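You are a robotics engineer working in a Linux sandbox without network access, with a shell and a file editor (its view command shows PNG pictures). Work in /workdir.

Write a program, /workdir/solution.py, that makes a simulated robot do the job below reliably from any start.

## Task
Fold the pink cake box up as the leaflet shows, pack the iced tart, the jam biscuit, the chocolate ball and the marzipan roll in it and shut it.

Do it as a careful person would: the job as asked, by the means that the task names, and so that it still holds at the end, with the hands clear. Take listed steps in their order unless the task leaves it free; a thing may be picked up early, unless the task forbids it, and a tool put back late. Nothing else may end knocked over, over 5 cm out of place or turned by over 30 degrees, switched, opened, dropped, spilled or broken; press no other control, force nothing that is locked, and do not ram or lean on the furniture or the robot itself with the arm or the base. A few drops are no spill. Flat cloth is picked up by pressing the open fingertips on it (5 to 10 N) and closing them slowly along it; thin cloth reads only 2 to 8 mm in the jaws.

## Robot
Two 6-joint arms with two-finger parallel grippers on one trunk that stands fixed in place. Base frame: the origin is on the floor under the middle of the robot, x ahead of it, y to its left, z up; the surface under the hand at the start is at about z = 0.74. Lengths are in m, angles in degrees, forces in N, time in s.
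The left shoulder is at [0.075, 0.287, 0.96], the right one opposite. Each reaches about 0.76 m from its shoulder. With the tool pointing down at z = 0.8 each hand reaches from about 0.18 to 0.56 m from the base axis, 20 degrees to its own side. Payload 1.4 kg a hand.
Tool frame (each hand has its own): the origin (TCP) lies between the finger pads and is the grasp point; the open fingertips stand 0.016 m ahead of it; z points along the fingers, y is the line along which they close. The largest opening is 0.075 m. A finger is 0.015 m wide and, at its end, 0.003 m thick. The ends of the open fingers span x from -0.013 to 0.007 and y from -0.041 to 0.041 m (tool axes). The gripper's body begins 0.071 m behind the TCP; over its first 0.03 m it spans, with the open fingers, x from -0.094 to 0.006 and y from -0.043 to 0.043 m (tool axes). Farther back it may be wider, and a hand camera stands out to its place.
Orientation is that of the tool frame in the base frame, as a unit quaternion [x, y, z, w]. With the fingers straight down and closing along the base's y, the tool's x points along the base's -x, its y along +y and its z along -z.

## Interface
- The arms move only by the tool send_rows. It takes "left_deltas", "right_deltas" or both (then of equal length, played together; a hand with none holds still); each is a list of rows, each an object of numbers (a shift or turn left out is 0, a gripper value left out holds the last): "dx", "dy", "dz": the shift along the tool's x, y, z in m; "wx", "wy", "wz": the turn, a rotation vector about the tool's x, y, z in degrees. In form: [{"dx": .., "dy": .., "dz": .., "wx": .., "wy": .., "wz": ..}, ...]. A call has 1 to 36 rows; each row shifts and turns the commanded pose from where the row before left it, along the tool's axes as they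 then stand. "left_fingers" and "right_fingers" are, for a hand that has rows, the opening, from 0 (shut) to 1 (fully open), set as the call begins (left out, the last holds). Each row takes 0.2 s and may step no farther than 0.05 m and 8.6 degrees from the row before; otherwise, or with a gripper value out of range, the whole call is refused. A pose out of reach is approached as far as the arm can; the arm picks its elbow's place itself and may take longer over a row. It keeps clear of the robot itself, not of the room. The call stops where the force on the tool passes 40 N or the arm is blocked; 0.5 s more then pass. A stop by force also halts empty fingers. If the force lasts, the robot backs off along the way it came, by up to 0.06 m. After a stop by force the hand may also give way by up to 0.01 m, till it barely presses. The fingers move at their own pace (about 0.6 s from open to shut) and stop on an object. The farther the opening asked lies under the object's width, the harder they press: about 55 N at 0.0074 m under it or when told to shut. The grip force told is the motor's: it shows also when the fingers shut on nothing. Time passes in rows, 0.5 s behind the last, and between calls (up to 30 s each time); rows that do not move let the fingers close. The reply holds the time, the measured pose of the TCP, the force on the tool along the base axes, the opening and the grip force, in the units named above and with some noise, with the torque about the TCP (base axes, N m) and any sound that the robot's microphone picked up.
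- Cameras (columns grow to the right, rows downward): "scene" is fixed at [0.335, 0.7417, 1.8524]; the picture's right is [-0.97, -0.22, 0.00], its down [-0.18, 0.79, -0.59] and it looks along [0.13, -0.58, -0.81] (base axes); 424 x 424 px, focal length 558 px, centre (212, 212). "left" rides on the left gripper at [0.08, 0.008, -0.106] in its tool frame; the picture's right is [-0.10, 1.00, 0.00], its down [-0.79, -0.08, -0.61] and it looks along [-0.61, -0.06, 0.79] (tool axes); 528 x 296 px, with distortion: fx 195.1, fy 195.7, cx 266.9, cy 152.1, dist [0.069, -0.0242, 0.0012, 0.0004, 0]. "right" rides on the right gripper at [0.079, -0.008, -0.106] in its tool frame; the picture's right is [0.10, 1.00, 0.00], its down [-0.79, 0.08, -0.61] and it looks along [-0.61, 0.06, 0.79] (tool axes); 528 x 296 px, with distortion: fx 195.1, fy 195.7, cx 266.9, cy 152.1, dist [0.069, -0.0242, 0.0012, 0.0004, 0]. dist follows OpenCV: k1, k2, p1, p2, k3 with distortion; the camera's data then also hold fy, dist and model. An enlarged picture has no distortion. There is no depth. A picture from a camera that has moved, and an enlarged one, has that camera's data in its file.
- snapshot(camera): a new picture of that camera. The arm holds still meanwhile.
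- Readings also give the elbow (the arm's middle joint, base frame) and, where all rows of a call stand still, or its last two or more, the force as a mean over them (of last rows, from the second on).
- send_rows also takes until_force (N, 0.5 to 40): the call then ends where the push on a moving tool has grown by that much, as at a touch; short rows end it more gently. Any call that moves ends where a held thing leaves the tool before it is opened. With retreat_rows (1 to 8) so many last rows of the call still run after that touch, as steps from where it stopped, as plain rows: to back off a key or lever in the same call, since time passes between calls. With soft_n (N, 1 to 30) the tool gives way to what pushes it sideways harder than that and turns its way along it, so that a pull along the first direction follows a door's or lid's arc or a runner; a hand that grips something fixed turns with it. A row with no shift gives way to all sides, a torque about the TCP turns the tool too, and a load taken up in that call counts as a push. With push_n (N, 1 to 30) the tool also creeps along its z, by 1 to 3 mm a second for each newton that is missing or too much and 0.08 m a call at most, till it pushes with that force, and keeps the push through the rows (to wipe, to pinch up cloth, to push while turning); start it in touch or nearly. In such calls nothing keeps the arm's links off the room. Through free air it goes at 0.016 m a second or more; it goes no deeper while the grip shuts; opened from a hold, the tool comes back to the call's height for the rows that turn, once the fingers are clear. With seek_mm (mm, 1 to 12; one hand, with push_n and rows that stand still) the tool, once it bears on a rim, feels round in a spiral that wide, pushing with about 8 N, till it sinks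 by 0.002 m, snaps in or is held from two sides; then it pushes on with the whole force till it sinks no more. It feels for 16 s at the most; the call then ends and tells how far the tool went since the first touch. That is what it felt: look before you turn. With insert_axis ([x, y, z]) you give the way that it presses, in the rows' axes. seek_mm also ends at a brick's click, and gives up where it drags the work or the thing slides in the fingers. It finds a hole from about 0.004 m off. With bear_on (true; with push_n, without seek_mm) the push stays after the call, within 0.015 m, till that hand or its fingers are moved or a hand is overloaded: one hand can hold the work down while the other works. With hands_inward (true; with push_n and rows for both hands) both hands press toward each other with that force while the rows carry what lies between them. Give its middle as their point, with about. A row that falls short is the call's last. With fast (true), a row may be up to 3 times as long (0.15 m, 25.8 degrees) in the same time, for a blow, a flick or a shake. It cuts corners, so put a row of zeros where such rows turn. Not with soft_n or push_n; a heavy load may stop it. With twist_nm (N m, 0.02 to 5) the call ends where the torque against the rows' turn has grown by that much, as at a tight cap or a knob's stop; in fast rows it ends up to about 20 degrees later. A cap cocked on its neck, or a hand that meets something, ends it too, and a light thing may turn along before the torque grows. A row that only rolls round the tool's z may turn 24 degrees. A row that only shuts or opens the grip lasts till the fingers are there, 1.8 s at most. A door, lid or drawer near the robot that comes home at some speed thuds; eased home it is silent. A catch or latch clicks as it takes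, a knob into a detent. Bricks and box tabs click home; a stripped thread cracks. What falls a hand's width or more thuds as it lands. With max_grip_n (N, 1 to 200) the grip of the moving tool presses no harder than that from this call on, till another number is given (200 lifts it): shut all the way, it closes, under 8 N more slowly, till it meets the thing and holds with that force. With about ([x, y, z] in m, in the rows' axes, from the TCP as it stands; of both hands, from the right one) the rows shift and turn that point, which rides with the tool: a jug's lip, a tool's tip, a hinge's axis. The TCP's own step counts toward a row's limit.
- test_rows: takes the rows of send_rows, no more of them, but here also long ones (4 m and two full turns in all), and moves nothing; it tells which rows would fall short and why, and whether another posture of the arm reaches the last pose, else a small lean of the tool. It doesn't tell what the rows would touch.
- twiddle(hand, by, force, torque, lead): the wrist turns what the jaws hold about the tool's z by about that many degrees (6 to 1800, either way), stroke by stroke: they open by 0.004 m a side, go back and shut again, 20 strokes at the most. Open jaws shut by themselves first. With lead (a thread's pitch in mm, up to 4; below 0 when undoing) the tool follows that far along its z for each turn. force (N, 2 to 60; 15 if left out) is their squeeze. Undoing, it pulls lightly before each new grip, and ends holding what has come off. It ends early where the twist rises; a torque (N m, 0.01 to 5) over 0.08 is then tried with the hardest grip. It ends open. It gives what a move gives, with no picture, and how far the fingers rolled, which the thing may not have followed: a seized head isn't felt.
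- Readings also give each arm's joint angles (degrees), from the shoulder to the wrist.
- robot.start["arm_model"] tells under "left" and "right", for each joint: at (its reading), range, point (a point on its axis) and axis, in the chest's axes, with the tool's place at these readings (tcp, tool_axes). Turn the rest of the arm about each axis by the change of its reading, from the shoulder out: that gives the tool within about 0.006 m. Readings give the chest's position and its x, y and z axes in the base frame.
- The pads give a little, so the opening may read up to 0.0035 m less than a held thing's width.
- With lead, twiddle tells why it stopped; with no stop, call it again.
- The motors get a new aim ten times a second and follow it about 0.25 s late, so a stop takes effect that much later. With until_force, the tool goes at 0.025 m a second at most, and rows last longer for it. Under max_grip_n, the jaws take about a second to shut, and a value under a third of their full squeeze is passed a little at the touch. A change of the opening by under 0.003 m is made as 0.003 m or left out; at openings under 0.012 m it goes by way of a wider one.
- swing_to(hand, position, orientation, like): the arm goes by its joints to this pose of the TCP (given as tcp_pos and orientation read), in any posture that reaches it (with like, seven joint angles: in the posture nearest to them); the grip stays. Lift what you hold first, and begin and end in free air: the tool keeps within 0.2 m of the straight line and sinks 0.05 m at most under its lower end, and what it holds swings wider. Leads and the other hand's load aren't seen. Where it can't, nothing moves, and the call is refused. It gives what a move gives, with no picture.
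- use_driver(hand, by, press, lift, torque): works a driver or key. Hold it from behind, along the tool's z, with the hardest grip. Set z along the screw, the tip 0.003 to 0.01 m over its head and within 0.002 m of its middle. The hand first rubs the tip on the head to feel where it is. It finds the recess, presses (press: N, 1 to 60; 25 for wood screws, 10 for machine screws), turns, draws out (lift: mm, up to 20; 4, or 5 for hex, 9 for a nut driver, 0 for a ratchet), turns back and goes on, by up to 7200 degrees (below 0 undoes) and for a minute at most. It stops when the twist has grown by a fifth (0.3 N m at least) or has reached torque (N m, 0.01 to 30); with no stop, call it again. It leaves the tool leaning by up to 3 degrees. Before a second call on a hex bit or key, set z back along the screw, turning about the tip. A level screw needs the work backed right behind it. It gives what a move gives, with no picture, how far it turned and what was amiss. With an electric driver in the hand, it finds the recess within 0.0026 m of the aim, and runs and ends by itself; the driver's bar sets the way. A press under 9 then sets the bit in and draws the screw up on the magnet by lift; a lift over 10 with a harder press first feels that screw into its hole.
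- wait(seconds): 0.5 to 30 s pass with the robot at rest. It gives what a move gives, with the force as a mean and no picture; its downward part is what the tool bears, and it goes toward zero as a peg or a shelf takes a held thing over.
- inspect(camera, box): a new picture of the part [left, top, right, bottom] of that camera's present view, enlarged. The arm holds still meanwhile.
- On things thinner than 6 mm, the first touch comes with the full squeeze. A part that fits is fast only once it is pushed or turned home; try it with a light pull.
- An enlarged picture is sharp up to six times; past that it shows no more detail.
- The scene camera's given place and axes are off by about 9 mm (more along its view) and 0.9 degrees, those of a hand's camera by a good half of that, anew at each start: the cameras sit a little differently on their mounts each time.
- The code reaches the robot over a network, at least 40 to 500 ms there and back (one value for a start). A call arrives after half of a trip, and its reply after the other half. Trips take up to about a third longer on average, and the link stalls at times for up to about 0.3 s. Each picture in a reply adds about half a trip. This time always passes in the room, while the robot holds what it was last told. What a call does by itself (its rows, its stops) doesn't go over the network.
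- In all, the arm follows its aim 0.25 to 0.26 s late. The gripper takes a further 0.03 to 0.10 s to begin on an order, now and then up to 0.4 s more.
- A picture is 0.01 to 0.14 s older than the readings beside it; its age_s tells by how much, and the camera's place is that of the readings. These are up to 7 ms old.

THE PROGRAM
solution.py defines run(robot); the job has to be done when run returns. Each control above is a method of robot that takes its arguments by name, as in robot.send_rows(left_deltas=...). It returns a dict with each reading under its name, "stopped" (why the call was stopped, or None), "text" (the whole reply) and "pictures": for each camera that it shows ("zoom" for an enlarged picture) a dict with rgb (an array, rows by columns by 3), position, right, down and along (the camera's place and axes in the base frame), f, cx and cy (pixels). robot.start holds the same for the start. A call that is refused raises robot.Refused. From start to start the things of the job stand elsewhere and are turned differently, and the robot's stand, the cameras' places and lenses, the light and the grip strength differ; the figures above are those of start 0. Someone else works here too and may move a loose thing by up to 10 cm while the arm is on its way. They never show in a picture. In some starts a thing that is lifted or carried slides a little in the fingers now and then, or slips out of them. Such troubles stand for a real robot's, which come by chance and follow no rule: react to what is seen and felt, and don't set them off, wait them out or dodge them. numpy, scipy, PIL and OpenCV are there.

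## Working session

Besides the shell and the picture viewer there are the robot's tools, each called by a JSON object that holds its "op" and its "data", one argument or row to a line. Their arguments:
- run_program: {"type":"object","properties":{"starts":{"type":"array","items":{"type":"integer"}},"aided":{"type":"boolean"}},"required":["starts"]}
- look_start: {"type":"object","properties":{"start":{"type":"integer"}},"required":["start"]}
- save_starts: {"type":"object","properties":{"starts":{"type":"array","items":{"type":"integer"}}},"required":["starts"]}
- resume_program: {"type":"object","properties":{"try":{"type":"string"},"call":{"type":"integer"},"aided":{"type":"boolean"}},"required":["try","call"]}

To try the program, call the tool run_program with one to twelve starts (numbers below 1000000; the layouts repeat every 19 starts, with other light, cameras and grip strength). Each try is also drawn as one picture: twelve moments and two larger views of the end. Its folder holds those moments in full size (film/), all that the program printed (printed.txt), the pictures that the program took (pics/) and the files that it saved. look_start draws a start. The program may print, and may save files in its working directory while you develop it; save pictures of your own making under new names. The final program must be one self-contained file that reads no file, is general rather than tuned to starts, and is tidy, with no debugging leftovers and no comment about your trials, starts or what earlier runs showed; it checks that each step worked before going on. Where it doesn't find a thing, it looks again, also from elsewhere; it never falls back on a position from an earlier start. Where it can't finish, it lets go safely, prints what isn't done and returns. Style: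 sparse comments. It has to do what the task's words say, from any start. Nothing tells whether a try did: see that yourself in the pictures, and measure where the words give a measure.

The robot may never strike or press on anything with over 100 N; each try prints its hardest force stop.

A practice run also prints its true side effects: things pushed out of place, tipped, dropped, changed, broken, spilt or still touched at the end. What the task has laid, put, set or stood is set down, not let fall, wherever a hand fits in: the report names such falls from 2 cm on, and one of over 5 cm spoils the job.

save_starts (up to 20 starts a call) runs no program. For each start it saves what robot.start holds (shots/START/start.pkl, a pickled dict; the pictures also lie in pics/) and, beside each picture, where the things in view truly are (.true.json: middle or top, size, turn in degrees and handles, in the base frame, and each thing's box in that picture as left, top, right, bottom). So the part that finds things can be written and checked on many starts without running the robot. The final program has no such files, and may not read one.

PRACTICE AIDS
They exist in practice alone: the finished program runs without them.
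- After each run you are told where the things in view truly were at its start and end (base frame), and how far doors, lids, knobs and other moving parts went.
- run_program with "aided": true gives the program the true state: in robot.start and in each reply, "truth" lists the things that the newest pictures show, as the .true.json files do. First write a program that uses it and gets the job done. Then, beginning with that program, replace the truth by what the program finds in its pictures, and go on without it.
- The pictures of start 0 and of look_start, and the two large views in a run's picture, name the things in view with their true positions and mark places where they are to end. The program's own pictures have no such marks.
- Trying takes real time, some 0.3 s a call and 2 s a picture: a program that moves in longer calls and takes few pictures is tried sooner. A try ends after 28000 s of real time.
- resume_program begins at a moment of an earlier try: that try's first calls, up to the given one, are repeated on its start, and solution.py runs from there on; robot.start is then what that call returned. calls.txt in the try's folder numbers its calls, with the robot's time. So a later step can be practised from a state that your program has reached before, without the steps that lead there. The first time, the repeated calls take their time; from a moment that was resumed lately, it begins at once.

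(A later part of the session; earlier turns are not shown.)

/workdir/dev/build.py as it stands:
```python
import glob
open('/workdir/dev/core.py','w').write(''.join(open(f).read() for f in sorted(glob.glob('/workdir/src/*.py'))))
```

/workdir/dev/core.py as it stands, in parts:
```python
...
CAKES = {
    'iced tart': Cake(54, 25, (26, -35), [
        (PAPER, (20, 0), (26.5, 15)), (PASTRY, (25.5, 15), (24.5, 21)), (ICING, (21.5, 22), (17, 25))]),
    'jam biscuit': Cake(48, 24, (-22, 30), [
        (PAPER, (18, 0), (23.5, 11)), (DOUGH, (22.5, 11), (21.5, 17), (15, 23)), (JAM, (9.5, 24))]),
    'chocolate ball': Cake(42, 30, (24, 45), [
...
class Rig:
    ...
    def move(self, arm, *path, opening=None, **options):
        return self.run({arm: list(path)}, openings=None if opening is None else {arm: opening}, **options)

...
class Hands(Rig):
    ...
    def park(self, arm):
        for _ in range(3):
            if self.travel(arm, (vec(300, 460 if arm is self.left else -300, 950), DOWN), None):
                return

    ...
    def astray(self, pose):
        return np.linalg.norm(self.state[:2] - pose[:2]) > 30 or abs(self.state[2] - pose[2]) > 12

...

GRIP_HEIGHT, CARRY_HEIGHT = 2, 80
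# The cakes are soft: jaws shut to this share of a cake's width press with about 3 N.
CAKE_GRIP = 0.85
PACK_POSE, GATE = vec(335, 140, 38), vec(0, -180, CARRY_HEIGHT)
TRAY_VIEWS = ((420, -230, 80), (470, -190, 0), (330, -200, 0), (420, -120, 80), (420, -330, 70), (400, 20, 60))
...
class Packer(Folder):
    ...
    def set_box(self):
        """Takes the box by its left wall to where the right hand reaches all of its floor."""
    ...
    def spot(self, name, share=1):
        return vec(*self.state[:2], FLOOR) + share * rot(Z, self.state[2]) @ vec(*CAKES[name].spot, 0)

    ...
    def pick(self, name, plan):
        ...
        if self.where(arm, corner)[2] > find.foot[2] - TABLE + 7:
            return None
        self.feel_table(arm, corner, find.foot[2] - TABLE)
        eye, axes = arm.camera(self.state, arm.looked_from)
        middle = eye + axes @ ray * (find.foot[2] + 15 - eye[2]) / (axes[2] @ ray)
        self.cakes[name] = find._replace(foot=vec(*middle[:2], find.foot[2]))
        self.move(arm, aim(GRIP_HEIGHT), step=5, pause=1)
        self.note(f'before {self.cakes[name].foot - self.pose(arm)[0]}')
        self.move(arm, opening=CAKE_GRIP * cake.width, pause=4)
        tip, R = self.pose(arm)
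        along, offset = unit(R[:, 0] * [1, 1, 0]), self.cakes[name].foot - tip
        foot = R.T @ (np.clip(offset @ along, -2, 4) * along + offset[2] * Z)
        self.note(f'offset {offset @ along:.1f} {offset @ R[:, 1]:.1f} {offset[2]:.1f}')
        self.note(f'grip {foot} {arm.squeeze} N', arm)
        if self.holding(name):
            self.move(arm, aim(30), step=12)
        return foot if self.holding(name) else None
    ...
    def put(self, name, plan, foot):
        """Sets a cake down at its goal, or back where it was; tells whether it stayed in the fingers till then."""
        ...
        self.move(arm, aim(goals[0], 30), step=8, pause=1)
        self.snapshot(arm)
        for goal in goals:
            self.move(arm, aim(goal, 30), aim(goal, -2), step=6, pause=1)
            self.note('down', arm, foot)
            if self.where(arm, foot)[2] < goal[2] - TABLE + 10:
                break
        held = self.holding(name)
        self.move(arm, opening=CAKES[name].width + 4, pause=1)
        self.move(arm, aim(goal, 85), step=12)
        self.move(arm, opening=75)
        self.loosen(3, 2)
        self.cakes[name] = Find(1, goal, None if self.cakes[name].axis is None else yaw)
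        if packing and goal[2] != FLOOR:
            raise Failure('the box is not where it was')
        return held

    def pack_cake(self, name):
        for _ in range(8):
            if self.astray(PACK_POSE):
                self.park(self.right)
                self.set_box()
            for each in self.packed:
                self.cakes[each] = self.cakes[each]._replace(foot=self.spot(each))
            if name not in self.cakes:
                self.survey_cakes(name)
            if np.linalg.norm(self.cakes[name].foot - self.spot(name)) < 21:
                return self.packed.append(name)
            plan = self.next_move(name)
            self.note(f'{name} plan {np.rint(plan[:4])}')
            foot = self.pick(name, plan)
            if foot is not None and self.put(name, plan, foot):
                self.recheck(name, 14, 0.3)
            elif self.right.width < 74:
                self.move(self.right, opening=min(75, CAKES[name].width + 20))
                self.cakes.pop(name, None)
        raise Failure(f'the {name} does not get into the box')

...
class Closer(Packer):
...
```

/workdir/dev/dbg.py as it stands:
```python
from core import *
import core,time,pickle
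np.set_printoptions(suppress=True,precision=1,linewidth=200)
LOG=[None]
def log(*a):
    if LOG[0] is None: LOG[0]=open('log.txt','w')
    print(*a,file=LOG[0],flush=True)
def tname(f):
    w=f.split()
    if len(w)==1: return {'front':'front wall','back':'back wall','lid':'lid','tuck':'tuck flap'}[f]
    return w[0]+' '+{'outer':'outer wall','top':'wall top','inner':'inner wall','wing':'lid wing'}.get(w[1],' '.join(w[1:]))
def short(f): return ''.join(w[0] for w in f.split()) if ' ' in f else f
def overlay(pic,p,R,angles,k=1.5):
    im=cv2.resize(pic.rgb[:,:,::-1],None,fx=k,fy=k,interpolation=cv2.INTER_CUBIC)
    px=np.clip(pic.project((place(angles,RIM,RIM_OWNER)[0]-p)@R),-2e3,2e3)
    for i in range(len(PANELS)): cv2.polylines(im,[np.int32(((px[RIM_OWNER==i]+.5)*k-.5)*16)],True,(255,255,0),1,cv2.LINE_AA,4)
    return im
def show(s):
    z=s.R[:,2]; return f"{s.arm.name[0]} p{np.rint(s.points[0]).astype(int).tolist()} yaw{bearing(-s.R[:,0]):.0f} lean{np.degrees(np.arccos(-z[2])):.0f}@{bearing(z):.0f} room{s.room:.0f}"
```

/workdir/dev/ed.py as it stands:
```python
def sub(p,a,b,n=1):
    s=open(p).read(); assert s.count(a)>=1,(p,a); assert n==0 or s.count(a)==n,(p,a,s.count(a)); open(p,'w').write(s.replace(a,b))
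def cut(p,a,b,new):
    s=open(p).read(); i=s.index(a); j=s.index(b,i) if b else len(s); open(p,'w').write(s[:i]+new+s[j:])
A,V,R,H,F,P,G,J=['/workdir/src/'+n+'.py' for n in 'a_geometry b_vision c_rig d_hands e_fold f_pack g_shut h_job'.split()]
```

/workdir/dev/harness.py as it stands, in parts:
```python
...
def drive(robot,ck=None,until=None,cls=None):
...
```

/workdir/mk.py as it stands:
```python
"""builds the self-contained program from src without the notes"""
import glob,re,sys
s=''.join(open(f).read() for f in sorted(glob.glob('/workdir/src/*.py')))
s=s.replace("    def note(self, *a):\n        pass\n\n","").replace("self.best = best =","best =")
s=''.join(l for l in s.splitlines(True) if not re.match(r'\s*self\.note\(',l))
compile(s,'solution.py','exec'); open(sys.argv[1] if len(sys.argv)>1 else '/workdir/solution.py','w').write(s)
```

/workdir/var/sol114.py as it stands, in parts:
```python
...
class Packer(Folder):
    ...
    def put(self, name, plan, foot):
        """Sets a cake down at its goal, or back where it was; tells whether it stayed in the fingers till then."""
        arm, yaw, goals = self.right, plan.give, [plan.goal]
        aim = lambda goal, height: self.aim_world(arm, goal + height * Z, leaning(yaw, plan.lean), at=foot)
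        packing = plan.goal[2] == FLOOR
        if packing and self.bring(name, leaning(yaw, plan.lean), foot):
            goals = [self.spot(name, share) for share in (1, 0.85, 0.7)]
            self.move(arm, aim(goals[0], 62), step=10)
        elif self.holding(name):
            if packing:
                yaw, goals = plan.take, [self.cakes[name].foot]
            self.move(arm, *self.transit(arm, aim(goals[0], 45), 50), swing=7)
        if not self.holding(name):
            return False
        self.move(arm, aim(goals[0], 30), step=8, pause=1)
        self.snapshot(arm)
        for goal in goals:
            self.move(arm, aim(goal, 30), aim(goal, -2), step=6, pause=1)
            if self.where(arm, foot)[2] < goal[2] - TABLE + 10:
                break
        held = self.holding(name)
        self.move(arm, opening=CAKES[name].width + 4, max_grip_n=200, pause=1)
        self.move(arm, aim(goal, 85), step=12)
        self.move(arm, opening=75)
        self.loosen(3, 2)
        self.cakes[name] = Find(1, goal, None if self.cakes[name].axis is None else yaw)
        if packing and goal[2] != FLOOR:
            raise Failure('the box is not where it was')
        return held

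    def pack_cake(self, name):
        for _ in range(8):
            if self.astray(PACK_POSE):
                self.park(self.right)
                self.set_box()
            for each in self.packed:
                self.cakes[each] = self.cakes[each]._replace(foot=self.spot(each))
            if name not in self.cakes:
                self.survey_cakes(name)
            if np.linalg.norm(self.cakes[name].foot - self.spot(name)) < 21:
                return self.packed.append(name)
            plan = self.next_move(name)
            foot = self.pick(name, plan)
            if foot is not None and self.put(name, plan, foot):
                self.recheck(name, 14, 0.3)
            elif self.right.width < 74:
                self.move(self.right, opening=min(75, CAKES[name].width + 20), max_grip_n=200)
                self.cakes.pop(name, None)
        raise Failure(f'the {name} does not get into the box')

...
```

```bash
cd /workdir; python3 - <<'E'
import sys; sys.path.insert(0,'dev')
from ed import *
sub(P,"""GRIP_HEIGHT, CARRY_HEIGHT = 2, 80
# The cakes are soft: jaws shut to this share of a cake's width press with about 3 N.
CAKE_GRIP = 0.85
""","""GRIP_HEIGHT, CARRY_HEIGHT = 2, 80
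# The cakes are soft: the jaws stop at this force, or else at this share of a cake's width.
CAKE_FORCE, CAKE_SHARE = 3, 0.84
""")
sub(P,"self.move(arm, opening=CAKE_GRIP * cake.width, pause=4)","self.move(arm, opening=CAKE_SHARE * cake.width, max_grip_n=CAKE_FORCE, pause=6)")
sub(P,"self.move(arm, opening=CAKES[name].width + 4, pause=1)","self.move(arm, opening=CAKES[name].width + 4, max_grip_n=200, pause=1)")
sub(P,"self.move(self.right, opening=min(75, CAKES[name].width + 20))","self.move(self.right, opening=min(75, CAKES[name].width + 20), max_grip_n=200)")
sub(P,"""        for _ in range(8):
            if self.astray(PACK_POSE):""","""        set_down = False
        for attempt in range(8):
            if self.astray(PACK_POSE):""")
sub(P,"""            if np.linalg.norm(self.cakes[name].foot - self.spot(name)) < 21:
                return self.packed.append(name)
""","""            if np.linalg.norm(self.cakes[name].foot - self.spot(name)) < 21 and (set_down or attempt > 3):
                return self.packed.append(name)
""")
sub(P,"""            if foot is not None and self.put(name, plan, foot):
                self.recheck""","""            set_down = foot is not None and self.put(name, plan, foot)
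            if set_down:
                self.recheck""")
E
python3 dev/build.py; cat dev/harness.py | head -120; grep "== ck" runs/127_start72228/log.txt;  grep "== ck" runs/127_start72566/log.txt
```

```text
from dbg import *
import traceback,os,copy
class Wrap:
    def __init__(s,robot): s._r=robot; s.start=robot.start; s.Refused=robot.Refused; s.n=0; s.truth={}; s.seen=[]; s.t=0; s.lastpics={}; s.eat(robot.start)
    def eat(s,r):
        if 'truth' in r:
            s.seen=[t['name'].replace('pink cake box ','') for t in r['truth']]
            for n,t in zip(s.seen,r['truth']): s.truth[n]=t
        if 'right' in r.get('pictures',{}): s.lastpic=r['pictures']['right']
        s.lastpics.update(r.get('pictures',{}))
        if 'left_ft_force' in r: s.F={k:np.linalg.norm(r[k+'_ft_force']) for k in('left','right')}
        s.t=r.get('t',s.t); s.reply=r; return r
    def __getattr__(s,k):
        f=getattr(s._r,k)
        def g(**kw):
            s.n+=1; r=s.eat(f(**kw))
            if k not in('snapshot','inspect'):
                ex=[l[:210] for l in r['text'].split('\n') if not l.startswith(('left_','right_','t:','chest','left joints','right joints','stops so','stopped: None','stopped: no'))]
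                if max(s.F.values())>28: log('  F',s.n,{k[0]:np.round(r[k+'_ft_force']).astype(int).tolist() for k in s.F if s.F[k]>28},[f.name for f in traceback.extract_stack()[-6:-2] if f.name not in('move','go','run')][-1:])
                if ex: log('  #',s.n,ex,*([repr(r['stopped'])[:60]] if r['stopped'] else []))
            return r
        return g
def dev(Base):
    class Dev(Base):
        verbose=True
        def note(s,tag,arm=None,at=O):
            if not s.verbose: return
            r=s.robot
            if arm is not None and r.truth and s.last!=r.n: r.snapshot(camera=arm.name)
            a=' '.join(f"{short(f)}={r.truth[tname(f)]['now']:.0f}({s.angle(f):.0f})" for f in FLAPS if tname(f) in r.seen and (abs(r.truth[tname(f)]['now'])>2 or abs(s.angle(f))>2) and not (abs(s.angle(f)-89)<2.5 and abs(r.truth[tname(f)]['now']-89.5)<3))
            b=r.truth.get('pink cake box')
            log(f'{r.n} {r.t:.0f}s {tag}',*([arm.name[0],s.where(arm,at),'f',s.push(arm),f'w{arm.width:.1f}/{getattr(arm,"squeeze",0):.0f}',*(['e',(inverse(arm.side,*arm.sent)-arm.joints-arm.sag-arm.drag)] if s.errs else [])] if arm else []),*[f'F{k[0]}{v:.0f}' for k,v in r.F.items() if v>26],'|',a,'|',*([np.array([b['centre'][0]*1e3,b['centre'][1]*1e3,wrap(b['yaw']+90)]).astype(int),f"tilt{b['tilt']}"*(b['tilt']>0)] if b else []),np.rint(s.state[BOX]).astype(int))
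        def push(self, arm):
            """The force that the joints' deflection tells of, in the box's axes."""
            weights = 1 / vec(6, 8, 7, 0.7, 0.7, 0.7)
            torques = JOINT_STIFFNESS * np.radians((inverse(arm.side,*arm.sent)-arm.joints-arm.sag-arm.drag))
            J = jacobian(arm.side, arm.joints)[:3]
            return box_frame(self.state)[1].T @ np.linalg.lstsq(J.T * weights[:, None], weights * torques, rcond=None)[0]
        last=-1; errs=False; clicks=0
        def judge(s,arm,pic,*a):
            p0=s.where(arm); before=copy.deepcopy({k:v for k,v in s.__dict__.items() if k in('state','covariance','left','right','arms','fixed')})
            t0=time.process_time(); ok=Base.judge(s,arm,pic,*a); r=s.robot; s.last=r.n; d=np.linalg.norm(s.where(arm)-p0); b=s.best
            T={f:r.truth[tname(f)]['now'] for f in FLAPS if tname(f) in r.seen}
            off=[f"{short(f)}={T[f]:.0f}({s.angle(f):.0f})" for f in T if abs(T[f]-s.angle(f))>7]
            if not ok or d>10 or b.inliers<45 or b.spill>0.015 or b.surprise>30 or off: log(f'  look#{r.n} {arm.name[0]} ok={ok} shift {d:.0f} n{b.inliers} sp{b.spill:.3f} bare{b.bare:.2f} su{b.surprise:.0f} {time.process_time()-t0:.1f}s',*off)
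            os.makedirs('ov',exist_ok=True); cv2.imwrite(f'ov/{r.n:03d}.jpg',overlay(pic,*s.view(arm,b.state),b.state[ANGLES]))
            pickle.dump((before,arm.name,r.lastpics[arm.name],a,T),open(f'ov/{r.n:03d}.pkl','wb'))
            return ok
        def snapshot(s,arm):
            s.pic=Base.snapshot(s,arm)
            if arm is s.right and s.step=='pack':
                T=s.robot.truth; s.shots.append(dict(n=s.robot.n,known=dict(s.cakes),state=s.state[:3].copy(),data=s.robot.lastpic,cam=arm.camera(s.state),pose=s.pose(arm),w=arm.width,truth={n:T[n] for n in CAKES if n in s.robot.seen},by=traceback.extract_stack()[-2].name))
                pickle.dump(s.shots,open('cakes.pkl','wb'))
            return s.pic
        step=None
        def ck(s,name):
            s.__dict__.pop("note",None)
            d={k:v for k,v in s.__dict__.items() if k not in('robot','pic','sight','shots','best')}
            pickle.dump((d,s.robot.n,s.robot.truth),open(f'ck_{name}.pkl','wb')); log(f'== ck {name} call {s.robot.n} t {s.robot.t}')
        def film(s,size=450,p=None):
            c=s.scene0; d=(box_frame(s.state)[0]+[0,0,50] if p is None else p)-c.position; u,v=c.project(d@c.axes); r=c.focal[0]*size/2/(d@c.axes[:,2])
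            u,v=np.clip([u,v],r,424-r); z=s.robot.inspect(camera='scene',box=[float(x) for x in(u-r,v-r,u+r,v+r)])['pictures']['zoom']
            os.makedirs('ov',exist_ok=True); cv2.imwrite(f'ov/{s.robot.n:03d}z.jpg',z['rgb'][:,:,::-1])
        def zoom(s,arm,at=O,r=45):
            p,A=arm.camera_mount(s.state); u,v=s.pic0.project((at-p)@A)
            u,v=np.clip(u,r,528-r),np.clip(v,r,296-r); z=s.robot.inspect(camera=arm.name,box=[float(x) for x in(u-r,v-r,u+r,v+r)])['pictures']['zoom']
            os.makedirs('ov',exist_ok=True); cv2.imwrite(f'ov/{s.robot.n:03d}h.jpg',z['rgb'][:,:,::-1])
        def peek(s,arm,point,r=30,flat=None):
            p,A=s.view(arm); u,v=s.pic0.project((point-p)@A)
            u,v=np.clip(u,r,528-r),np.clip(v,r,296-r); z=s.robot.inspect(camera=arm.name,box=[float(x) for x in(u-r,v-r,u+r,v+r)])['pictures']['zoom']
            os.makedirs('ov',exist_ok=True); cv2.imwrite(f'ov/{s.robot.n:03d}p.jpg',z['rgb'][:,:,::-1])
            if flat:
                zp=Picture(z); wide=s.pic; A2=A@(wide.axes.T@zp.axes); k=12
                gu,gv=np.meshgrid(np.arange(-flat*k,flat*k)/k,np.arange(-15*k,15*k)/k)
                P=np.stack([point[0]+gu,point[1]-gv,0*gu+point[2]],-1); px=zp.project((P-p)@A2).astype(np.float32)
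                im=cv2.remap(z['rgb'][:,:,::-1],px[...,0],px[...,1],cv2.INTER_LINEAR)
                for m in range(-14,15,2): cv2.line(im,(0,(15-m)*k),(10+10*(m%10==0),(15-m)*k),(255,0,0))
                for m in range(-flat,flat,2): cv2.line(im,((flat+m)*k,0),((flat+m)*k,10+10*(m%10==0)),(255,0,0))
                cv2.imwrite(f'ov/{s.robot.n:03d}f.jpg',im)
        pic0=Picture(pickle.load(open('/workdir/shots/0/start.pkl','rb'))['pictures']['left'])
    def make(robot,ck=None):
        w=Wrap(robot)
        if ck is None:
            g=Dev(w); g.scene0=Picture(robot.start['pictures']['scene']); return g
        g=Dev.__new__(Dev); d,w.n,w.truth=pickle.load(open(ck,'rb')); g.__dict__.update(d); g.robot=w
        for a in g.arms:
            if not hasattr(a,'adrift'): a.adrift=False
        return g
    return make
def guard(f):
    def run(robot):
        try: f(robot)
        except Exception: log(traceback.format_exc()[-700:])
    return run
NAMES=[s[0].__name__ for s in STEPS]
def drive(robot,ck=None,until=None,cls=None):
    g=dev(cls or Closer)(robot,ck); g.shots=[]
    if ck is None: g.park(g.right)
    name=ck and os.path.basename(ck)[3:-4]
    first=0 if ck is None else NAMES.index({'find_blank':'survey','set_box':'fold_left_side'}.get(name,name))+1
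    if not hasattr(g,'packed'): g.cakes,g.packed,g.places,g.surveys={},[],[],0
    for step,(_,_,flaps) in zip(NAMES[first:],STEPS[first:]):
        g.step=step
        def logged(g):
            try: getattr(g,step)()
            except Exception as e:
                log('RETRY',g.robot.n,repr(e),[f.name for f in traceback.extract_tb(e.__traceback__)][1:]); g.film(); raise
        try: attempt(g,logged,flaps)
        except Exception:
            log(traceback.format_exc()[-300:]); print('FAILED in',step); g.film(); break
        if step=='pack' and g.robot.truth:
            T=g.robot.truth; b=T['pink cake box']; B=rot(Z,b['yaw']+90)
            log('  ',*[f"{n[:5]} {(np.array(T[n]['centre'])-b['centre'])*1e3@B} t{T[n]['tilt']}" for n in CAKES])
        g.ck(step)
        if step==until: return g
    g.clear_hands()
    return g
def borrow(robot,ck):
    """a job with the calibration of another run on the same start, and the box as it truly is"""
    g=dev(Closer)(robot,ck); g.shots=[]; r=g.robot; r.n=0; g.wait(0.5)
== ck survey call 5 t 3.4
== ck fold_front call 89 t 130.5
== ck fold_back call 143 t 226.1
== ck fold_left_ears call 189 t 319.3
== ck fold_right_side call 319 t 540.0
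== ck fold_left_side call 374 t 625.7
== ck pack call 521 t 859.9
== ck shut call 645 t 1039.2
== ck survey call 5 t 4.2
== ck fold_front call 87 t 165.8
== ck fold_back call 137 t 274.3
== ck fold_left_ears call 181 t 375.2
== ck fold_right_side call 296 t 613.1
== ck fold_left_side call 354 t 719.6
== ck pack call 462 t 936.1
== ck shut call 584 t 1155.5
```

```bash
cd /workdir; cat > solution.py <<'E'
import sys; sys.path.insert(0,'/workdir/dev')
from harness import *
class T(Closer):
    dropped=set()
    def bring(s,name,R,foot):
        ok=Closer.bring(s,name,R,foot)
        if ok and name not in s.dropped:
            s.dropped.add(name); s.move(s.right,opening=CAKES[name].width+5,max_grip_n=200,pause=3); log('TEST DROP',name)
        return ok
@guard
def run(robot): drive(robot,'/workdir/runs/127_start72566/ck_fold_left_side.pkl','pack',T)
E
```

```text
(no output)
```

{"op": "resume_program", "data": {
  "try": "127_start72566",
  "call": 354,
  "aided": true
}}

```text
start 72566: the program ran to its end; ended at 1130 s after 184 calls; force stops 0; side effects: cakebox tart was dropped, not set down; cakebox cave was dropped, not set down; iced tart was let fall 7 cm into its place; jam biscuit was let fall 6 cm into its place; picture: runs/128_start72566/film.png
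truly, at the start (base frame, m): pink cake box middle [0.488, 0.182, 0.741], turned -62.0 degrees; iced tart middle [0.53, -0.366, 0.756], turned 103.0 degrees; pink cake box inside top [0.492, 0.184, 0.742], turned -62.0 degrees; jam biscuit middle [0.509, -0.273, 0.756], turned 103.0 degrees; chocolate ball middle [0.647, -0.34, 0.759], turned 103.0 degrees; marzipan roll middle [0.626, -0.246, 0.756], turned 109.0 degrees; pink cake box front wall middle [0.414, 0.142, 0.741], turned to 0.0 degrees (shut 90.0, open 0.0); pink cake box right front ear middle [0.47, 0.042, 0.741], turned to -0.0 degrees (shut 90.0, open 0.0); pink cake box left front ear middle [0.361, 0.243, 0.741], turned to -0.0 degrees (shut 90.0, open 0.0); pink cake box right outer wall middle [0.544, 0.079, 0.741], turned to -0.0 degrees (shut 90.0, open 0.0); pink cake box right wall top middle [0.557, 0.054, 0.741], turned to 0.0 degrees (shut 90.0, open 0.0); pink cake box left outer wall middle [0.433, 0.285, 0.741], turned to -0.0 degrees (shut 90.0, open 0.0); pink cake box right inner wall middle [0.571, 0.029, 0.741], turned to 0.0 degrees (shut 90.0, open 0.0); pink cake box left wall top middle [0.419, 0.31, 0.741], turned to 0.0 degrees (shut 90.0, open 0.0); pink cake box left inner wall middle [0.406, 0.334, 0.741], turned to 0.0 degrees (shut 90.0, open 0.0); pink cake box back wall middle [0.563, 0.222, 0.741], turned to -0.0 degrees (shut 90.0, open 0.0)
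truly, at the end (base frame, m): pink cake box middle [0.322, 0.144, 0.741], turned -50.0 degrees; iced tart middle [0.324, 0.161, 0.754], turned 171.0 degrees; pink cake box inside top [0.325, 0.146, 0.742], turned -50.0 degrees; jam biscuit middle [0.261, 0.165, 0.754], turned 54.0 degrees; chocolate ball middle [0.648, -0.34, 0.759], turned 103.0 degrees; marzipan roll middle [0.626, -0.246, 0.756], turned 109.0 degrees; pink cake box left lid wing middle [0.333, 0.285, 0.838], turned to 3.9 degrees (shut 90.0, open 0.0); pink cake box tuck flap middle [0.439, 0.24, 0.895], turned to 0.2 degrees (shut 90.0, open 0.0); pink cake box lid middle [0.398, 0.206, 0.836], turned to -41.2 degrees (shut 90.0, open 0.0); pink cake box left wall top middle [0.266, 0.212, 0.793], turned to 88.6 degrees (shut 90.0, open 0.0); pink cake box left outer wall middle [0.264, 0.214, 0.767], turned to 89.5 degrees (shut 90.0, open 0.0); pink cake box left inner wall middle [0.267, 0.21, 0.768], turned to 91.8 degrees (shut 90.0, open 0.0); cake sheet middle [0.578, -0.306, 0.744], turned 103.0 degrees; pink cake box back wall middle [0.368, 0.181, 0.767], turned to 89.0 degrees (shut 90.0, open 0.0); pink cake box right lid wing middle [0.464, 0.129, 0.837], turned to 0.1 degrees (shut 90.0, open 0.0); pink cake box right front ear middle [0.353, 0.054, 0.766], turned to 89.5 degrees (shut 90.0, open 0.0)
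truly, parts that move: pink cake box front wall turns from 90 (shut) to 0 (open) degrees: 0 at the start, 0 to 145.3 on the way, 89.6 at the end; pink cake box right front ear turns from 90 (shut) to 0 (open) degrees: -0 at the start, -9.5 to 145.2 on the way, 89.5 at the end; pink cake box left front ear turns from 90 (shut) to 0 (open) degrees: -0 at the start, -9.5 to 147.8 on the way, 89.5 at the end; pink cake box right outer wall turns from 90 (shut) to 0 (open) degrees: -0 at the start, -0.2 to 90.4 on the way, 89.5 at the end; pink cake box right wall top turns from 90 (shut) to 0 (open) degrees: 0 at the start, -0.1 to 100.4 on the way, 87.2 at the end; pink cake box left outer wall turns from 90 (shut) to 0 (open) degrees: -0 at the start, -0.2 to 90.5 on the way, 89.5 at the end; pink cake box right inner wall turns from 90 (shut) to 0 (open) degrees: 0 at the start, 0 to 107.2 on the way, 92.6 at the end; pink cake box left wall top turns from 90 (shut) to 0 (open) degrees: 0 at the start, 0 to 102.8 on the way, 88.6 at the end
Once more, as the jam biscuit is not to be found.
Once more, as the jam biscuit is not to be found.
FAILED in pack
```

```bash
cd /workdir; cut -c1-150 runs/128_start72566/log.txt | grep -v "look#" | head -70; cat cshow.py
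```

```text
364 736s set l [-33.2  88.  118.2] f [-0.  0.  0.] w74.8/0 | lid=-42(-43) lw=4(22) | [327 142  40]  [337 142  38]
369 752s iced tart plan [ 12.  28. -40.  38.] | lid=-42(-43) lw=4(22) | [327 142  40]  [337 142  38]
371 757s saw 0.80 [-1.5 -1.5  0. ] None | lid=-42(-43) lw=4(22) | [327 142  40]  [337 142  38]
373 759s saw 0.80 [-1.4  0.7  0. ] None | lid=-42(-43) lw=4(22) | [327 142  40]  [337 142  38]
375 765s touch -9.6 | lid=-42(-43) lw=4(22) | [327 142  40]  [337 142  38]
376 768s before [-0.6 -2.5 -5.2] | lid=-42(-43) lw=4(22) | [327 142  40]  [337 142  38]
377 772s offset 0.7 -2.2 -5.6 | lid=-42(-43) lw=4(22) | [327 142  40]  [337 142  38]
378 772s grip [ 3.2 -0.   4.6] 2.5 N r [-157.3 -531.3    9.6] f [ 0.  -0.2 -0.7] w47.6/2 | lid=-42(-43) lw=4(22) | [327 142  40]  [337 142  38]
TEST DROP iced tart
388 791s iced tart plan [ 12.  24. 130.  38.] | lid=-42(-43) lw=4(17) | [327 142  40]  [338 141  38]
390 798s saw 0.73 [11.2 18.8  0. ] None | lid=-42(-43) ri=93(89) | [327 142  40]  [338 141  38]
392 801s saw 0.61 [-0.8  3.   0. ] None | lid=-42(-43) ri=93(89) | [328 142  40] tilt1 [338 141  38]
407 835s iced tart plan [ 12.  24. 130.  38.] | lid=-39(-43) lw=4(17) | [329 145  37]  [338 141  38]
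409 842s saw 0.70 [12.7 18.   0. ] None | lid=-39(-43) ri=93(89) | [329 145  37]  [338 141  38]
411 844s saw 0.59 [-3.  3.  0.] None | lid=-39(-43) ri=93(89) | [330 145  37]  [338 141  38]
426 879s iced tart plan [ 12.  24. 120.  38.] | lid=-38(-43) lw=4(17) | [332 144  39]  [338 141  38]
428 886s saw 0.74 [12.7 19.5  0. ] None | lid=-38(-43) ri=93(89) | [332 144  39]  [338 141  38]
430 888s saw 0.62 [-3.   5.3  0. ] None | lid=-39(-43) ri=93(89) | [332 145  39] tilt3 [338 141  38]
432 894s touch -1.1 | back=84(88) lid=-42(-43) ri=93(89) | [343 152  42]  [338 141  38]
433 898s before [ 0.6 -1.3 -4.8] | lid=-42(-43) ri=93(89) | [347 156  41]  [338 141  38]
434 901s offset 2.9 2.6 -5.0 | lid=-42(-43) ri=93(89) | [346 156  41]  [338 141  38]
435 901s grip [4.7 0.  3.3] 3.2 N r [ 32.3 -23.9   6.5] f [-0.3 -0.3  0.1] w46.6/3 | lid=-42(-43) ri=93(89) | [346 156  41]  [338 141  38]
444 920s down r [19.5 18.6  2. ] f [ 1.   0.6 -1.8] w46.6/3 | ri=93(89) | [368 118  43]  [376 113  41]
448 926s saw 0.91 [-3.   2.2  0. ] None | lid=-41(-41) ri=93(89) | [370 122  41]  [376 113  41]
458 946s set l [-32.9  87.5 118.5] f [-0.  0.  0.] w74.8/0 | lid=-41(-41) lw=4(6) | [323 144  40]  [334 141  38]
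459 950s jam biscuit plan [13. 20.  0. 48.] | lid=-41(-41) lw=4(6) | [323 144  40]  [334 141  38]
461 954s saw 0.71 [0.1 3.  0. ] None | lid=-41(-41) lw=4(6) | [323 144  40]  [334 141  38]
463 956s saw 0.64 [-1.5  0.   0. ] None | lid=-41(-41) lw=4(6) | [323 144  40]  [334 141  38]
465 962s touch -6.7 | lid=-41(-41) lw=4(6) | [323 144  40]  [334 141  38]
466 964s before [-2.6  0.1 -3.8] | lid=-41(-41) lw=4(6) | [323 144  40]  [334 141  38]
467 968s offset 4.1 -0.8 -3.7 | lid=-41(-41) lw=4(6) | [323 144  40]  [334 141  38]
468 968s grip [5.  0.  2.1] 2.5 N r [-115.4 -440.     7.7] f [ 0.1  0.  -0.1] w41.3/2 | lid=-41(-41) lw=4(6) | [323 144  40]  [334 141  38]
TEST DROP jam biscuit
RETRY 488 Failure('the jam biscuit is not to be found') ['pack', 'pack_cake', 'survey_cakes']
497 1026s found l [ 46.5   9.  200.8] f [-0. -0. -0.] w74.8/0 | lid=-41(-41) lw=4(4) ri=93(89) | [322 144  40]  [336 138  38]
RETRY 510 Failure('the jam biscuit is not to be found') ['pack', 'pack_cake', 'survey_cakes']
519 1079s found l [ 45.   11.2 205.8] f [-0.  0.  0.] w74.8/0 | lid=-41(-41) lw=4(3) ri=93(89) | [322 144  40]  [336 138  38]
RETRY 532 Failure('the jam biscuit is not to be found') ['pack', 'pack_cake', 'survey_cakes']
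ption occurred:

Traceback (most recent call last):
  File "/workdir/dev/harness.py", line 108, in drive
    try: attempt(g,logged,flaps)
         ~~~~~~~^^^^^^^^^^^^^^^^
  File "/workdir/dev/core.py", line 1976, in attempt
    raise Failure(failure)
core.Failure: the jam biscuit is not to be found

import sys,pickle
sys.path.insert(0,'dev')
from core import *
S=pickle.load(open(f'runs/{sys.argv[1]}/cakes.pkl','rb')); ns=[int(a) for a in sys.argv[2:]]
ims=[]
for s in S:
    if s['n'] in ns:
        im=np.ascontiguousarray(np.asarray(s['data']['rgb'])[:,64:464,::-1]); cv2.putText(im,f"{s['n']} {s['by']}",(3,290),0,0.5,(0,255,255),1); ims.append(im)
        print(s['n'],s['by'],np.round(s['pose'][0]),{k:[v[x] for x in v if x in('middle_m','at','middle','turn','turn_deg','up')] or v for k,v in s['truth'].items() if k==(sys.argv[0] and 'iced tart')})
while len(ims)%3: ims.append(ims[0]*0)
cv2.imwrite('m.png',np.vstack([np.hstack(ims[i:i+3]) for i in range(0,len(ims),3)]))
```

```bash
cd /workdir; python3 cshow.py 128_start72566 388 390 392 476 478 480 482 484 486 488 477 479 481 483 485 487 | cut -c1-100
```

```text
388 survey_cakes [ 332. -202.  935.] {'iced tart': {'name': 'iced tart', 'centre': [0.368, 0.13, 0.7
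390 recheck [361. 110. 822.] {'iced tart': {'name': 'iced tart', 'centre': [0.368, 0.13, 0.754], 'si
392 recheck [372. 125. 798.] {'iced tart': {'name': 'iced tart', 'centre': [0.369, 0.131, 0.755], 's
478 survey_cakes [ 459. -108.  923.] {'iced tart': {'name': 'iced tart', 'centre': [0.324, 0.161, 0.
480 survey_cakes [ 416. -337.  931.] {'iced tart': {'name': 'iced tart', 'centre': [0.324, 0.161, 0.
482 survey_cakes [393.  -2. 914.] {'iced tart': {'name': 'iced tart', 'centre': [0.324, 0.161, 0.754
484 survey_cakes [ 421. -241.  931.] {'iced tart': {'name': 'iced tart', 'centre': [0.324, 0.161, 0.
486 survey_cakes [ 494. -194.  915.] {'iced tart': {'name': 'iced tart', 'centre': [0.324, 0.161, 0.
488 survey_cakes [ 330. -206.  935.] {'iced tart': {'name': 'iced tart', 'centre': [0.324, 0.161, 0.
```

View /workdir/m.png

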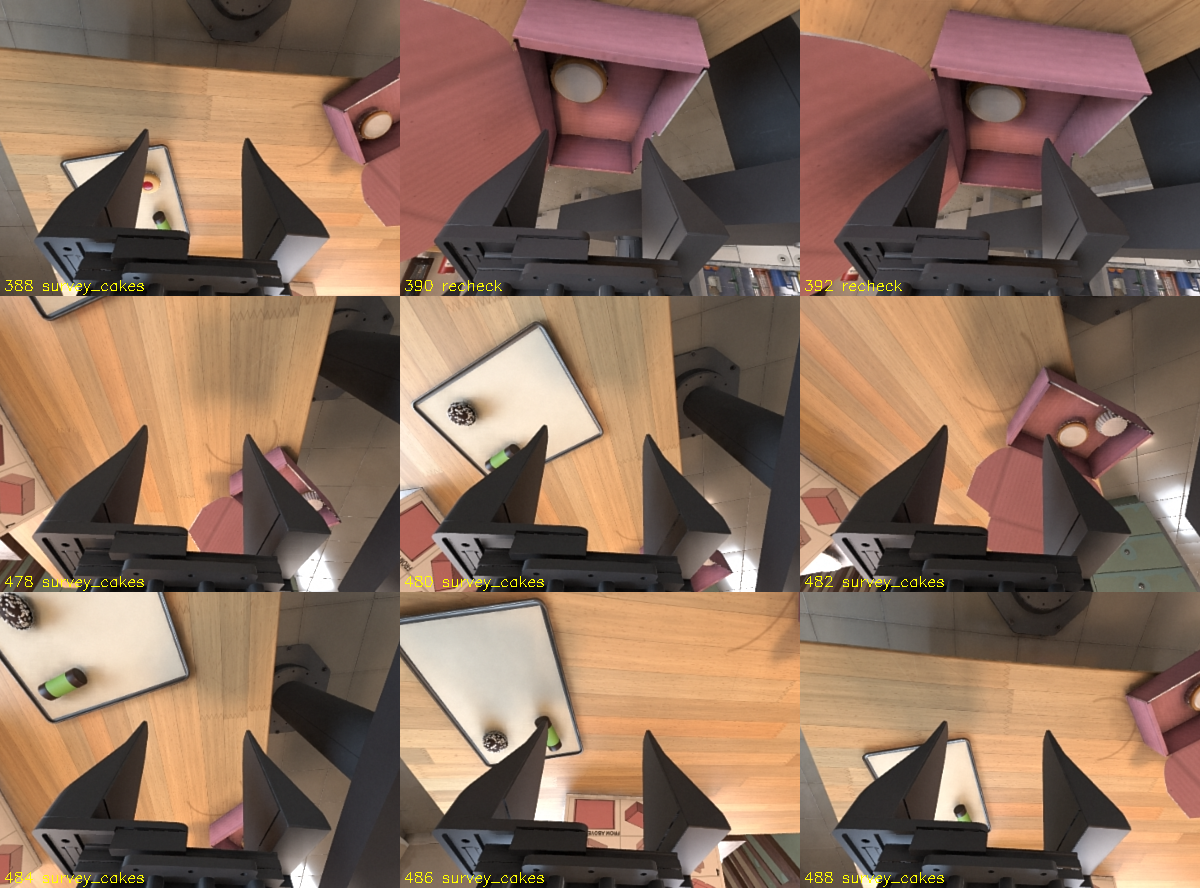

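```bash
cd /workdir; python3 - <<'E'
import sys; sys.path.insert(0,'dev')
from ed import *
sub(P,"""        set_down = False
        for attempt in range(8):
            if self.astray(PACK_POSE):
                self.park(self.right)
                self.set_box()
""","""        for _ in range(8):
            if self.astray(PACK_POSE):
                self.park(self.right)
                self.set_box()
                self.cakes.pop(name, None)
""")
sub(P," < 21 and (set_down or attempt > 3):"," < 21:")
sub(P,"""            set_down = foot is not None and self.put(name, plan, foot)
            if set_down:
                self.recheck""","""            if foot is not None and self.put(name, plan, foot):
                self.recheck""")
E
python3 dev/build.py; python3 mk.py; python3 lint.py solution.py; cp -r src bak/src_129; cp solution.py bak/solution_129.py; wc -l solution.py; python3 -c "
print([(s,s%19) for s in (73003,73104,73205,73306,73407,73508,73609,73710,73811,73912,74013,74114)])"
```

```text
default only pinch squeeze
default only pinch tilt
default only scoop opening
default only sweep_ear push
default only lift_edge push
default only hold_ear lean
default only fold_right_wing top
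default only crease_left_wing top
default only crease_tuck top
1910 lines; >120: 0 >130: 0 max 120
1910 solution.py
[(73003, 5), (73104, 11), (73205, 17), (73306, 4), (73407, 10), (73508, 16), (73609, 3), (73710, 9), (73811, 15), (73912, 2), (74013, 8), (74114, 14)]
```

{"op": "run_program", "data": {
  "starts": [73003,73104,73205,73306,73407,73508,73609,73710,73811,73912,74013,74114]
}}

```text
start 73003: the program ran to its end; ended at 924 s after 486 calls; force stops 0; side effects: none; picture: runs/129_start73003/film.png
truly, at the start (base frame, m): pink cake box middle [0.488, 0.182, 0.741], turned -62.0 degrees; iced tart middle [0.53, -0.366, 0.756], turned 103.0 degrees; pink cake box inside top [0.492, 0.184, 0.742], turned -62.0 degrees; jam biscuit middle [0.509, -0.273, 0.756], turned 103.0 degrees; chocolate ball middle [0.647, -0.34, 0.759], turned 103.0 degrees; marzipan roll middle [0.626, -0.246, 0.756], turned 109.0 degrees; pink cake box front wall middle [0.414, 0.142, 0.741], turned to 0.0 degrees (shut 90.0, open 0.0); pink cake box right front ear middle [0.47, 0.042, 0.741], turned to -0.0 degrees (shut 90.0, open 0.0); pink cake box left front ear middle [0.361, 0.243, 0.741], turned to -0.0 degrees (shut 90.0, open 0.0); pink cake box right outer wall middle [0.544, 0.079, 0.741], turned to -0.0 degrees (shut 90.0, open 0.0); pink cake box right wall top middle [0.557, 0.054, 0.741], turned to 0.0 degrees (shut 90.0, open 0.0); pink cake box left outer wall middle [0.433, 0.285, 0.741], turned to -0.0 degrees (shut 90.0, open 0.0); pink cake box right inner wall middle [0.571, 0.029, 0.741], turned to 0.0 degrees (shut 90.0, open 0.0); pink cake box left wall top middle [0.419, 0.31, 0.741], turned to 0.0 degrees (shut 90.0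, open 0.0); pink cake box left inner wall middle [0.406, 0.334, 0.741], turned to 0.0 degrees (shut 90.0, open 0.0); pink cake box back wall middle [0.563, 0.222, 0.741], turned to -0.0 degrees (shut 90.0, open 0.0)
truly, at the end (base frame, m): pink cake box left wall top middle [0.352, 0.212, 0.793], turned to 90.5 degrees (shut 90.0, open 0.0); pink cake box left outer wall middle [0.351, 0.214, 0.767], turned to 89.5 degrees (shut 90.0, open 0.0); pink cake box left lid wing middle [0.353, 0.206, 0.772], turned to 88.8 degrees (shut 90.0, open 0.0); cake sheet middle [0.58, -0.307, 0.744], turned 103.0 degrees; pink cake box lid middle [0.395, 0.134, 0.791], turned to 90.6 degrees (shut 90.0, open 0.0); pink cake box back wall middle [0.446, 0.162, 0.767], turned to 91.5 degrees (shut 90.0, open 0.0); pink cake box tuck flap middle [0.347, 0.107, 0.766], turned to 93.3 degrees (shut 90.0, open 0.0); pink cake box front wall middle [0.344, 0.105, 0.767], turned to 89.1 degrees (shut 90.0, open 0.0); pink cake box right wall top middle [0.438, 0.057, 0.793], turned to 89.6 degrees (shut 90.0, open 0.0); pink cake box right outer wall middle [0.44, 0.055, 0.767], turned to 89.5 degrees (shut 90.0, open 0.0); pink cake box right inner wall middle [0.437, 0.059, 0.768], turned to 89.6 degrees (shut 90.0, open 0.0); pink cake box right lid wing middle [0.433, 0.063, 0.772], turned to 96.5 degrees (shut 90.0, open 0.0)
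truly, parts that move: pink cake box front wall turns from 90 (shut) to 0 (open) degrees: 0 at the start, 0 to 145.8 on the way, 89.1 at the end; pink cake box right front ear turns from 90 (shut) to 0 (open) degrees: -0 at the start, -10.3 to 152.3 on the way, 89.5 at the end; pink cake box left front ear turns from 90 (shut) to 0 (open) degrees: -0 at the start, -10.3 to 148.4 on the way, 89.5 at the end; pink cake box right outer wall turns from 90 (shut) to 0 (open) degrees: -0 at the start, -0.2 to 90.5 on the way, 89.5 at the end; pink cake box right wall top turns from 90 (shut) to 0 (open) degrees: 0 at the start, 0 to 103.2 on the way, 89.6 at the end; pink cake box left outer wall turns from 90 (shut) to 0 (open) degrees: -0 at the start, -0.7 to 90.5 on the way, 89.5 at the end; pink cake box right inner wall turns from 90 (shut) to 0 (open) degrees: 0 at the start, 0 to 106.8 on the way, 89.6 at the end; pink cake box left wall top turns from 90 (shut) to 0 (open) degrees: 0 at the start, 0 to 103.2 on the way, 90.5 at the end

start 73104: the program ran to its end; ended at 1259 s after 571 calls; force stops 0; side effects: cakebox ball broken; picture: runs/129_start73104/film.png
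truly, at the start (base frame, m): pink cake box middle [0.336, 0.183, 0.741], turned -122.0 degrees; iced tart middle [0.547, -0.304, 0.756], turned -168.0 degrees; pink cake box inside top [0.339, 0.181, 0.742], turned -122.0 degrees; jam biscuit middle [0.453, -0.323, 0.756], turned -168.0 degrees; chocolate ball middle [0.522, -0.186, 0.759], turned -168.0 degrees; marzipan roll middle [0.428, -0.206, 0.756], turned -162.0 degrees; pink cake box right outer wall middle [0.274, 0.084, 0.741], turned to -0.0 degrees (shut 90.0, open 0.0); pink cake box right wall top middle [0.259, 0.06, 0.741], turned to 0.0 degrees (shut 90.0, open 0.0); pink cake box right inner wall middle [0.244, 0.036, 0.741], turned to 0.0 degrees (shut 90.0, open 0.0); pink cake box right front ear middle [0.205, 0.13, 0.741], turned to -0.0 degrees (shut 90.0, open 0.0); pink cake box right back ear middle [0.346, 0.042, 0.741], turned to 0.0 degrees (shut 90.0, open 0.0); pink cake box front wall middle [0.264, 0.228, 0.741], turned to 0.0 degrees (shut 90.0, open 0.0); cake sheet middle [0.487, -0.255, 0.744], turned -168.0 degrees; pink cake box back wall middle [0.407, 0.138, 0.741], turned to -0.0 degrees (shut 90.0, open 0.0); pink cake box right lid wing middle [0.426, 0.007, 0.741], turned to 0.0 degrees (shut 90.0, open 0.0); pink cake box lid middle [0.478, 0.094, 0.741], turned to -0.0 degrees (shut 90.0, open 0.0)
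truly, at the end (base frame, m): cake sheet middle [0.488, -0.254, 0.744], turned -168.0 degrees; pink cake box left wall top middle [0.38, 0.222, 0.793], turned to 89.2 degrees (shut 90.0, open 0.0); pink cake box left outer wall middle [0.379, 0.224, 0.767], turned to 89.5 degrees (shut 90.0, open 0.0); pink cake box lid middle [0.418, 0.142, 0.791], turned to 90.7 degrees (shut 90.0, open 0.0); pink cake box tuck flap middle [0.369, 0.118, 0.766], turned to 95.9 degrees (shut 90.0, open 0.0); pink cake box front wall middle [0.365, 0.116, 0.767], turned to 89.1 degrees (shut 90.0, open 0.0); pink cake box right wall top middle [0.457, 0.062, 0.793], turned to 88.1 degrees (shut 90.0, open 0.0); pink cake box right outer wall middle [0.458, 0.06, 0.767], turned to 89.5 degrees (shut 90.0, open 0.0); pink cake box right lid wing middle [0.452, 0.066, 0.771], turned to 89.9 degrees (shut 90.0, open 0.0); pink cake box right inner wall middle [0.455, 0.064, 0.768], turned to 91.1 degrees (shut 90.0, open 0.0)
truly, parts that move: pink cake box right outer wall turns from 90 (shut) to 0 (open) degrees: -0 at the start, -0 to 90.5 on the way, 89.5 at the end; pink cake box right wall top turns from 90 (shut) to 0 (open) degrees: 0 at the start, 0 to 95.3 on the way, 88.1 at the end; pink cake box right inner wall turns from 90 (shut) to 0 (open) degrees: 0 at the start, 0 to 106.8 on the way, 91.1 at the end; pink cake box right front ear turns from 90 (shut) to 0 (open) degrees: -0 at the start, -9 to 151.6 on the way, 89.5 at the end; pink cake box right back ear turns from 90 (shut) to 0 (open) degrees: 0 at the start, -2.8 to 145.9 on the way, 89.5 at the end; pink cake box front wall turns from 90 (shut) to 0 (open) degrees: 0 at the start, 0 to 145.1 on the way,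 89.1 at the end; pink cake box back wall turns from 90 (shut) to 0 (open) degrees: -0 at the start, -0.2 to 138.7 on the way, 91.5 at the end; pink cake box right lid wing turns from 90 (shut) to 0 (open) degrees: 0 at the start, 0 to 152.6 on the way, 89.9 at the end

start 73205: the program ran to its end; ended at 1039 s after 487 calls; force stops 0; side effects: none; picture: runs/129_start73205/film.png
truly, at the start (base frame, m): pink cake box middle [0.336, 0.229, 0.741], turned -94.0 degrees; iced tart middle [0.392, -0.104, 0.756], turned -33.0 degrees; pink cake box inside top [0.34, 0.228, 0.742], turned -94.0 degrees; jam biscuit middle [0.472, -0.156, 0.756], turned -33.0 degrees; chocolate ball middle [0.327, -0.205, 0.759], turned -33.0 degrees; marzipan roll middle [0.408, -0.257, 0.756], turned -27.0 degrees; cake sheet middle [0.4, -0.181, 0.744], turned -33.0 degrees; pink cake box right outer wall middle [0.327, 0.112, 0.741], turned to -0.0 degrees (shut 90.0, open 0.0); pink cake box right front ear middle [0.245, 0.121, 0.741], turned to -0.0 degrees (shut 90.0, open 0.0); pink cake box right wall top middle [0.325, 0.084, 0.741], turned to 0.0 degrees (shut 90.0, open 0.0); pink cake box right inner wall middle [0.323, 0.056, 0.741], turned to 0.0 degrees (shut 90.0, open 0.0); pink cake box front wall middle [0.252, 0.235, 0.741], turned to 0.0 degrees (shut 90.0, open 0.0); pink cake box right back ear middle [0.41, 0.109, 0.741], turned to 0.0 degrees (shut 90.0, open 0.0); pink cake box back wall middle [0.421, 0.222, 0.741], turned to -0.0 degrees (shut 90.0, open 0.0); pink cake box right lid wing middle [0.498, 0.114, 0.741], turned to 0.0 degrees (shut 90.0, open 0.0); pink cake box left outer wall middle [0.345, 0.345, 0.741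], turned to -0.0 degrees (shut 90.0, open 0.0)
truly, at the end (base frame, m): cake sheet middle [0.4, -0.181, 0.744], turned -33.0 degrees; pink cake box left wall top middle [0.374, 0.222, 0.793], turned to 88.8 degrees (shut 90.0, open 0.0); pink cake box left outer wall middle [0.373, 0.224, 0.767], turned to 89.5 degrees (shut 90.0, open 0.0); pink cake box lid middle [0.41, 0.14, 0.791], turned to 90.8 degrees (shut 90.0, open 0.0); pink cake box tuck flap middle [0.361, 0.119, 0.766], turned to 97.2 degrees (shut 90.0, open 0.0); pink cake box front wall middle [0.356, 0.117, 0.767], turned to 89.2 degrees (shut 90.0, open 0.0); pink cake box right wall top middle [0.445, 0.059, 0.793], turned to 87.9 degrees (shut 90.0, open 0.0); pink cake box right outer wall middle [0.446, 0.057, 0.767], turned to 89.5 degrees (shut 90.0, open 0.0); pink cake box right lid wing middle [0.441, 0.064, 0.771], turned to 91.0 degrees (shut 90.0, open 0.0); pink cake box right inner wall middle [0.444, 0.062, 0.768], turned to 91.3 degrees (shut 90.0, open 0.0)
truly, parts that move: pink cake box right outer wall turns from 90 (shut) to 0 (open) degrees: -0 at the start, -0 to 90.5 on the way, 89.5 at the end; pink cake box right front ear turns from 90 (shut) to 0 (open) degrees: -0 at the start, -9.3 to 145.8 on the way, 89.5 at the end; pink cake box right wall top turns from 90 (shut) to 0 (open) degrees: 0 at the start, -0.2 to 101 on the way, 87.9 at the end; pink cake box right inner wall turns from 90 (shut) to 0 (open) degrees: 0 at the start, -0.1 to 106.3 on the way, 91.3 at the end; pink cake box front wall turns from 90 (shut) to 0 (open) degrees: 0 at the start, 0 to 145.3 on the way, 89.2 at the end; pink cake box right back ear turns from 90 (shut) to 0 (open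) degrees: 0 at the start, -12.3 to 144 on the way, 89.5 at the end; pink cake box back wall turns from 90 (shut) to 0 (open) degrees: -0 at the start, -0.2 to 143.7 on the way, 91.5 at the end; pink cake box right lid wing turns from 90 (shut) to 0 (open) degrees: 0 at the start, 0 to 154.5 on the way, 91 at the end

start 73306: the program ran to its end; ended at 1030 s after 532 calls; force stops 0; side effects: none; picture: runs/129_start73306/film.png
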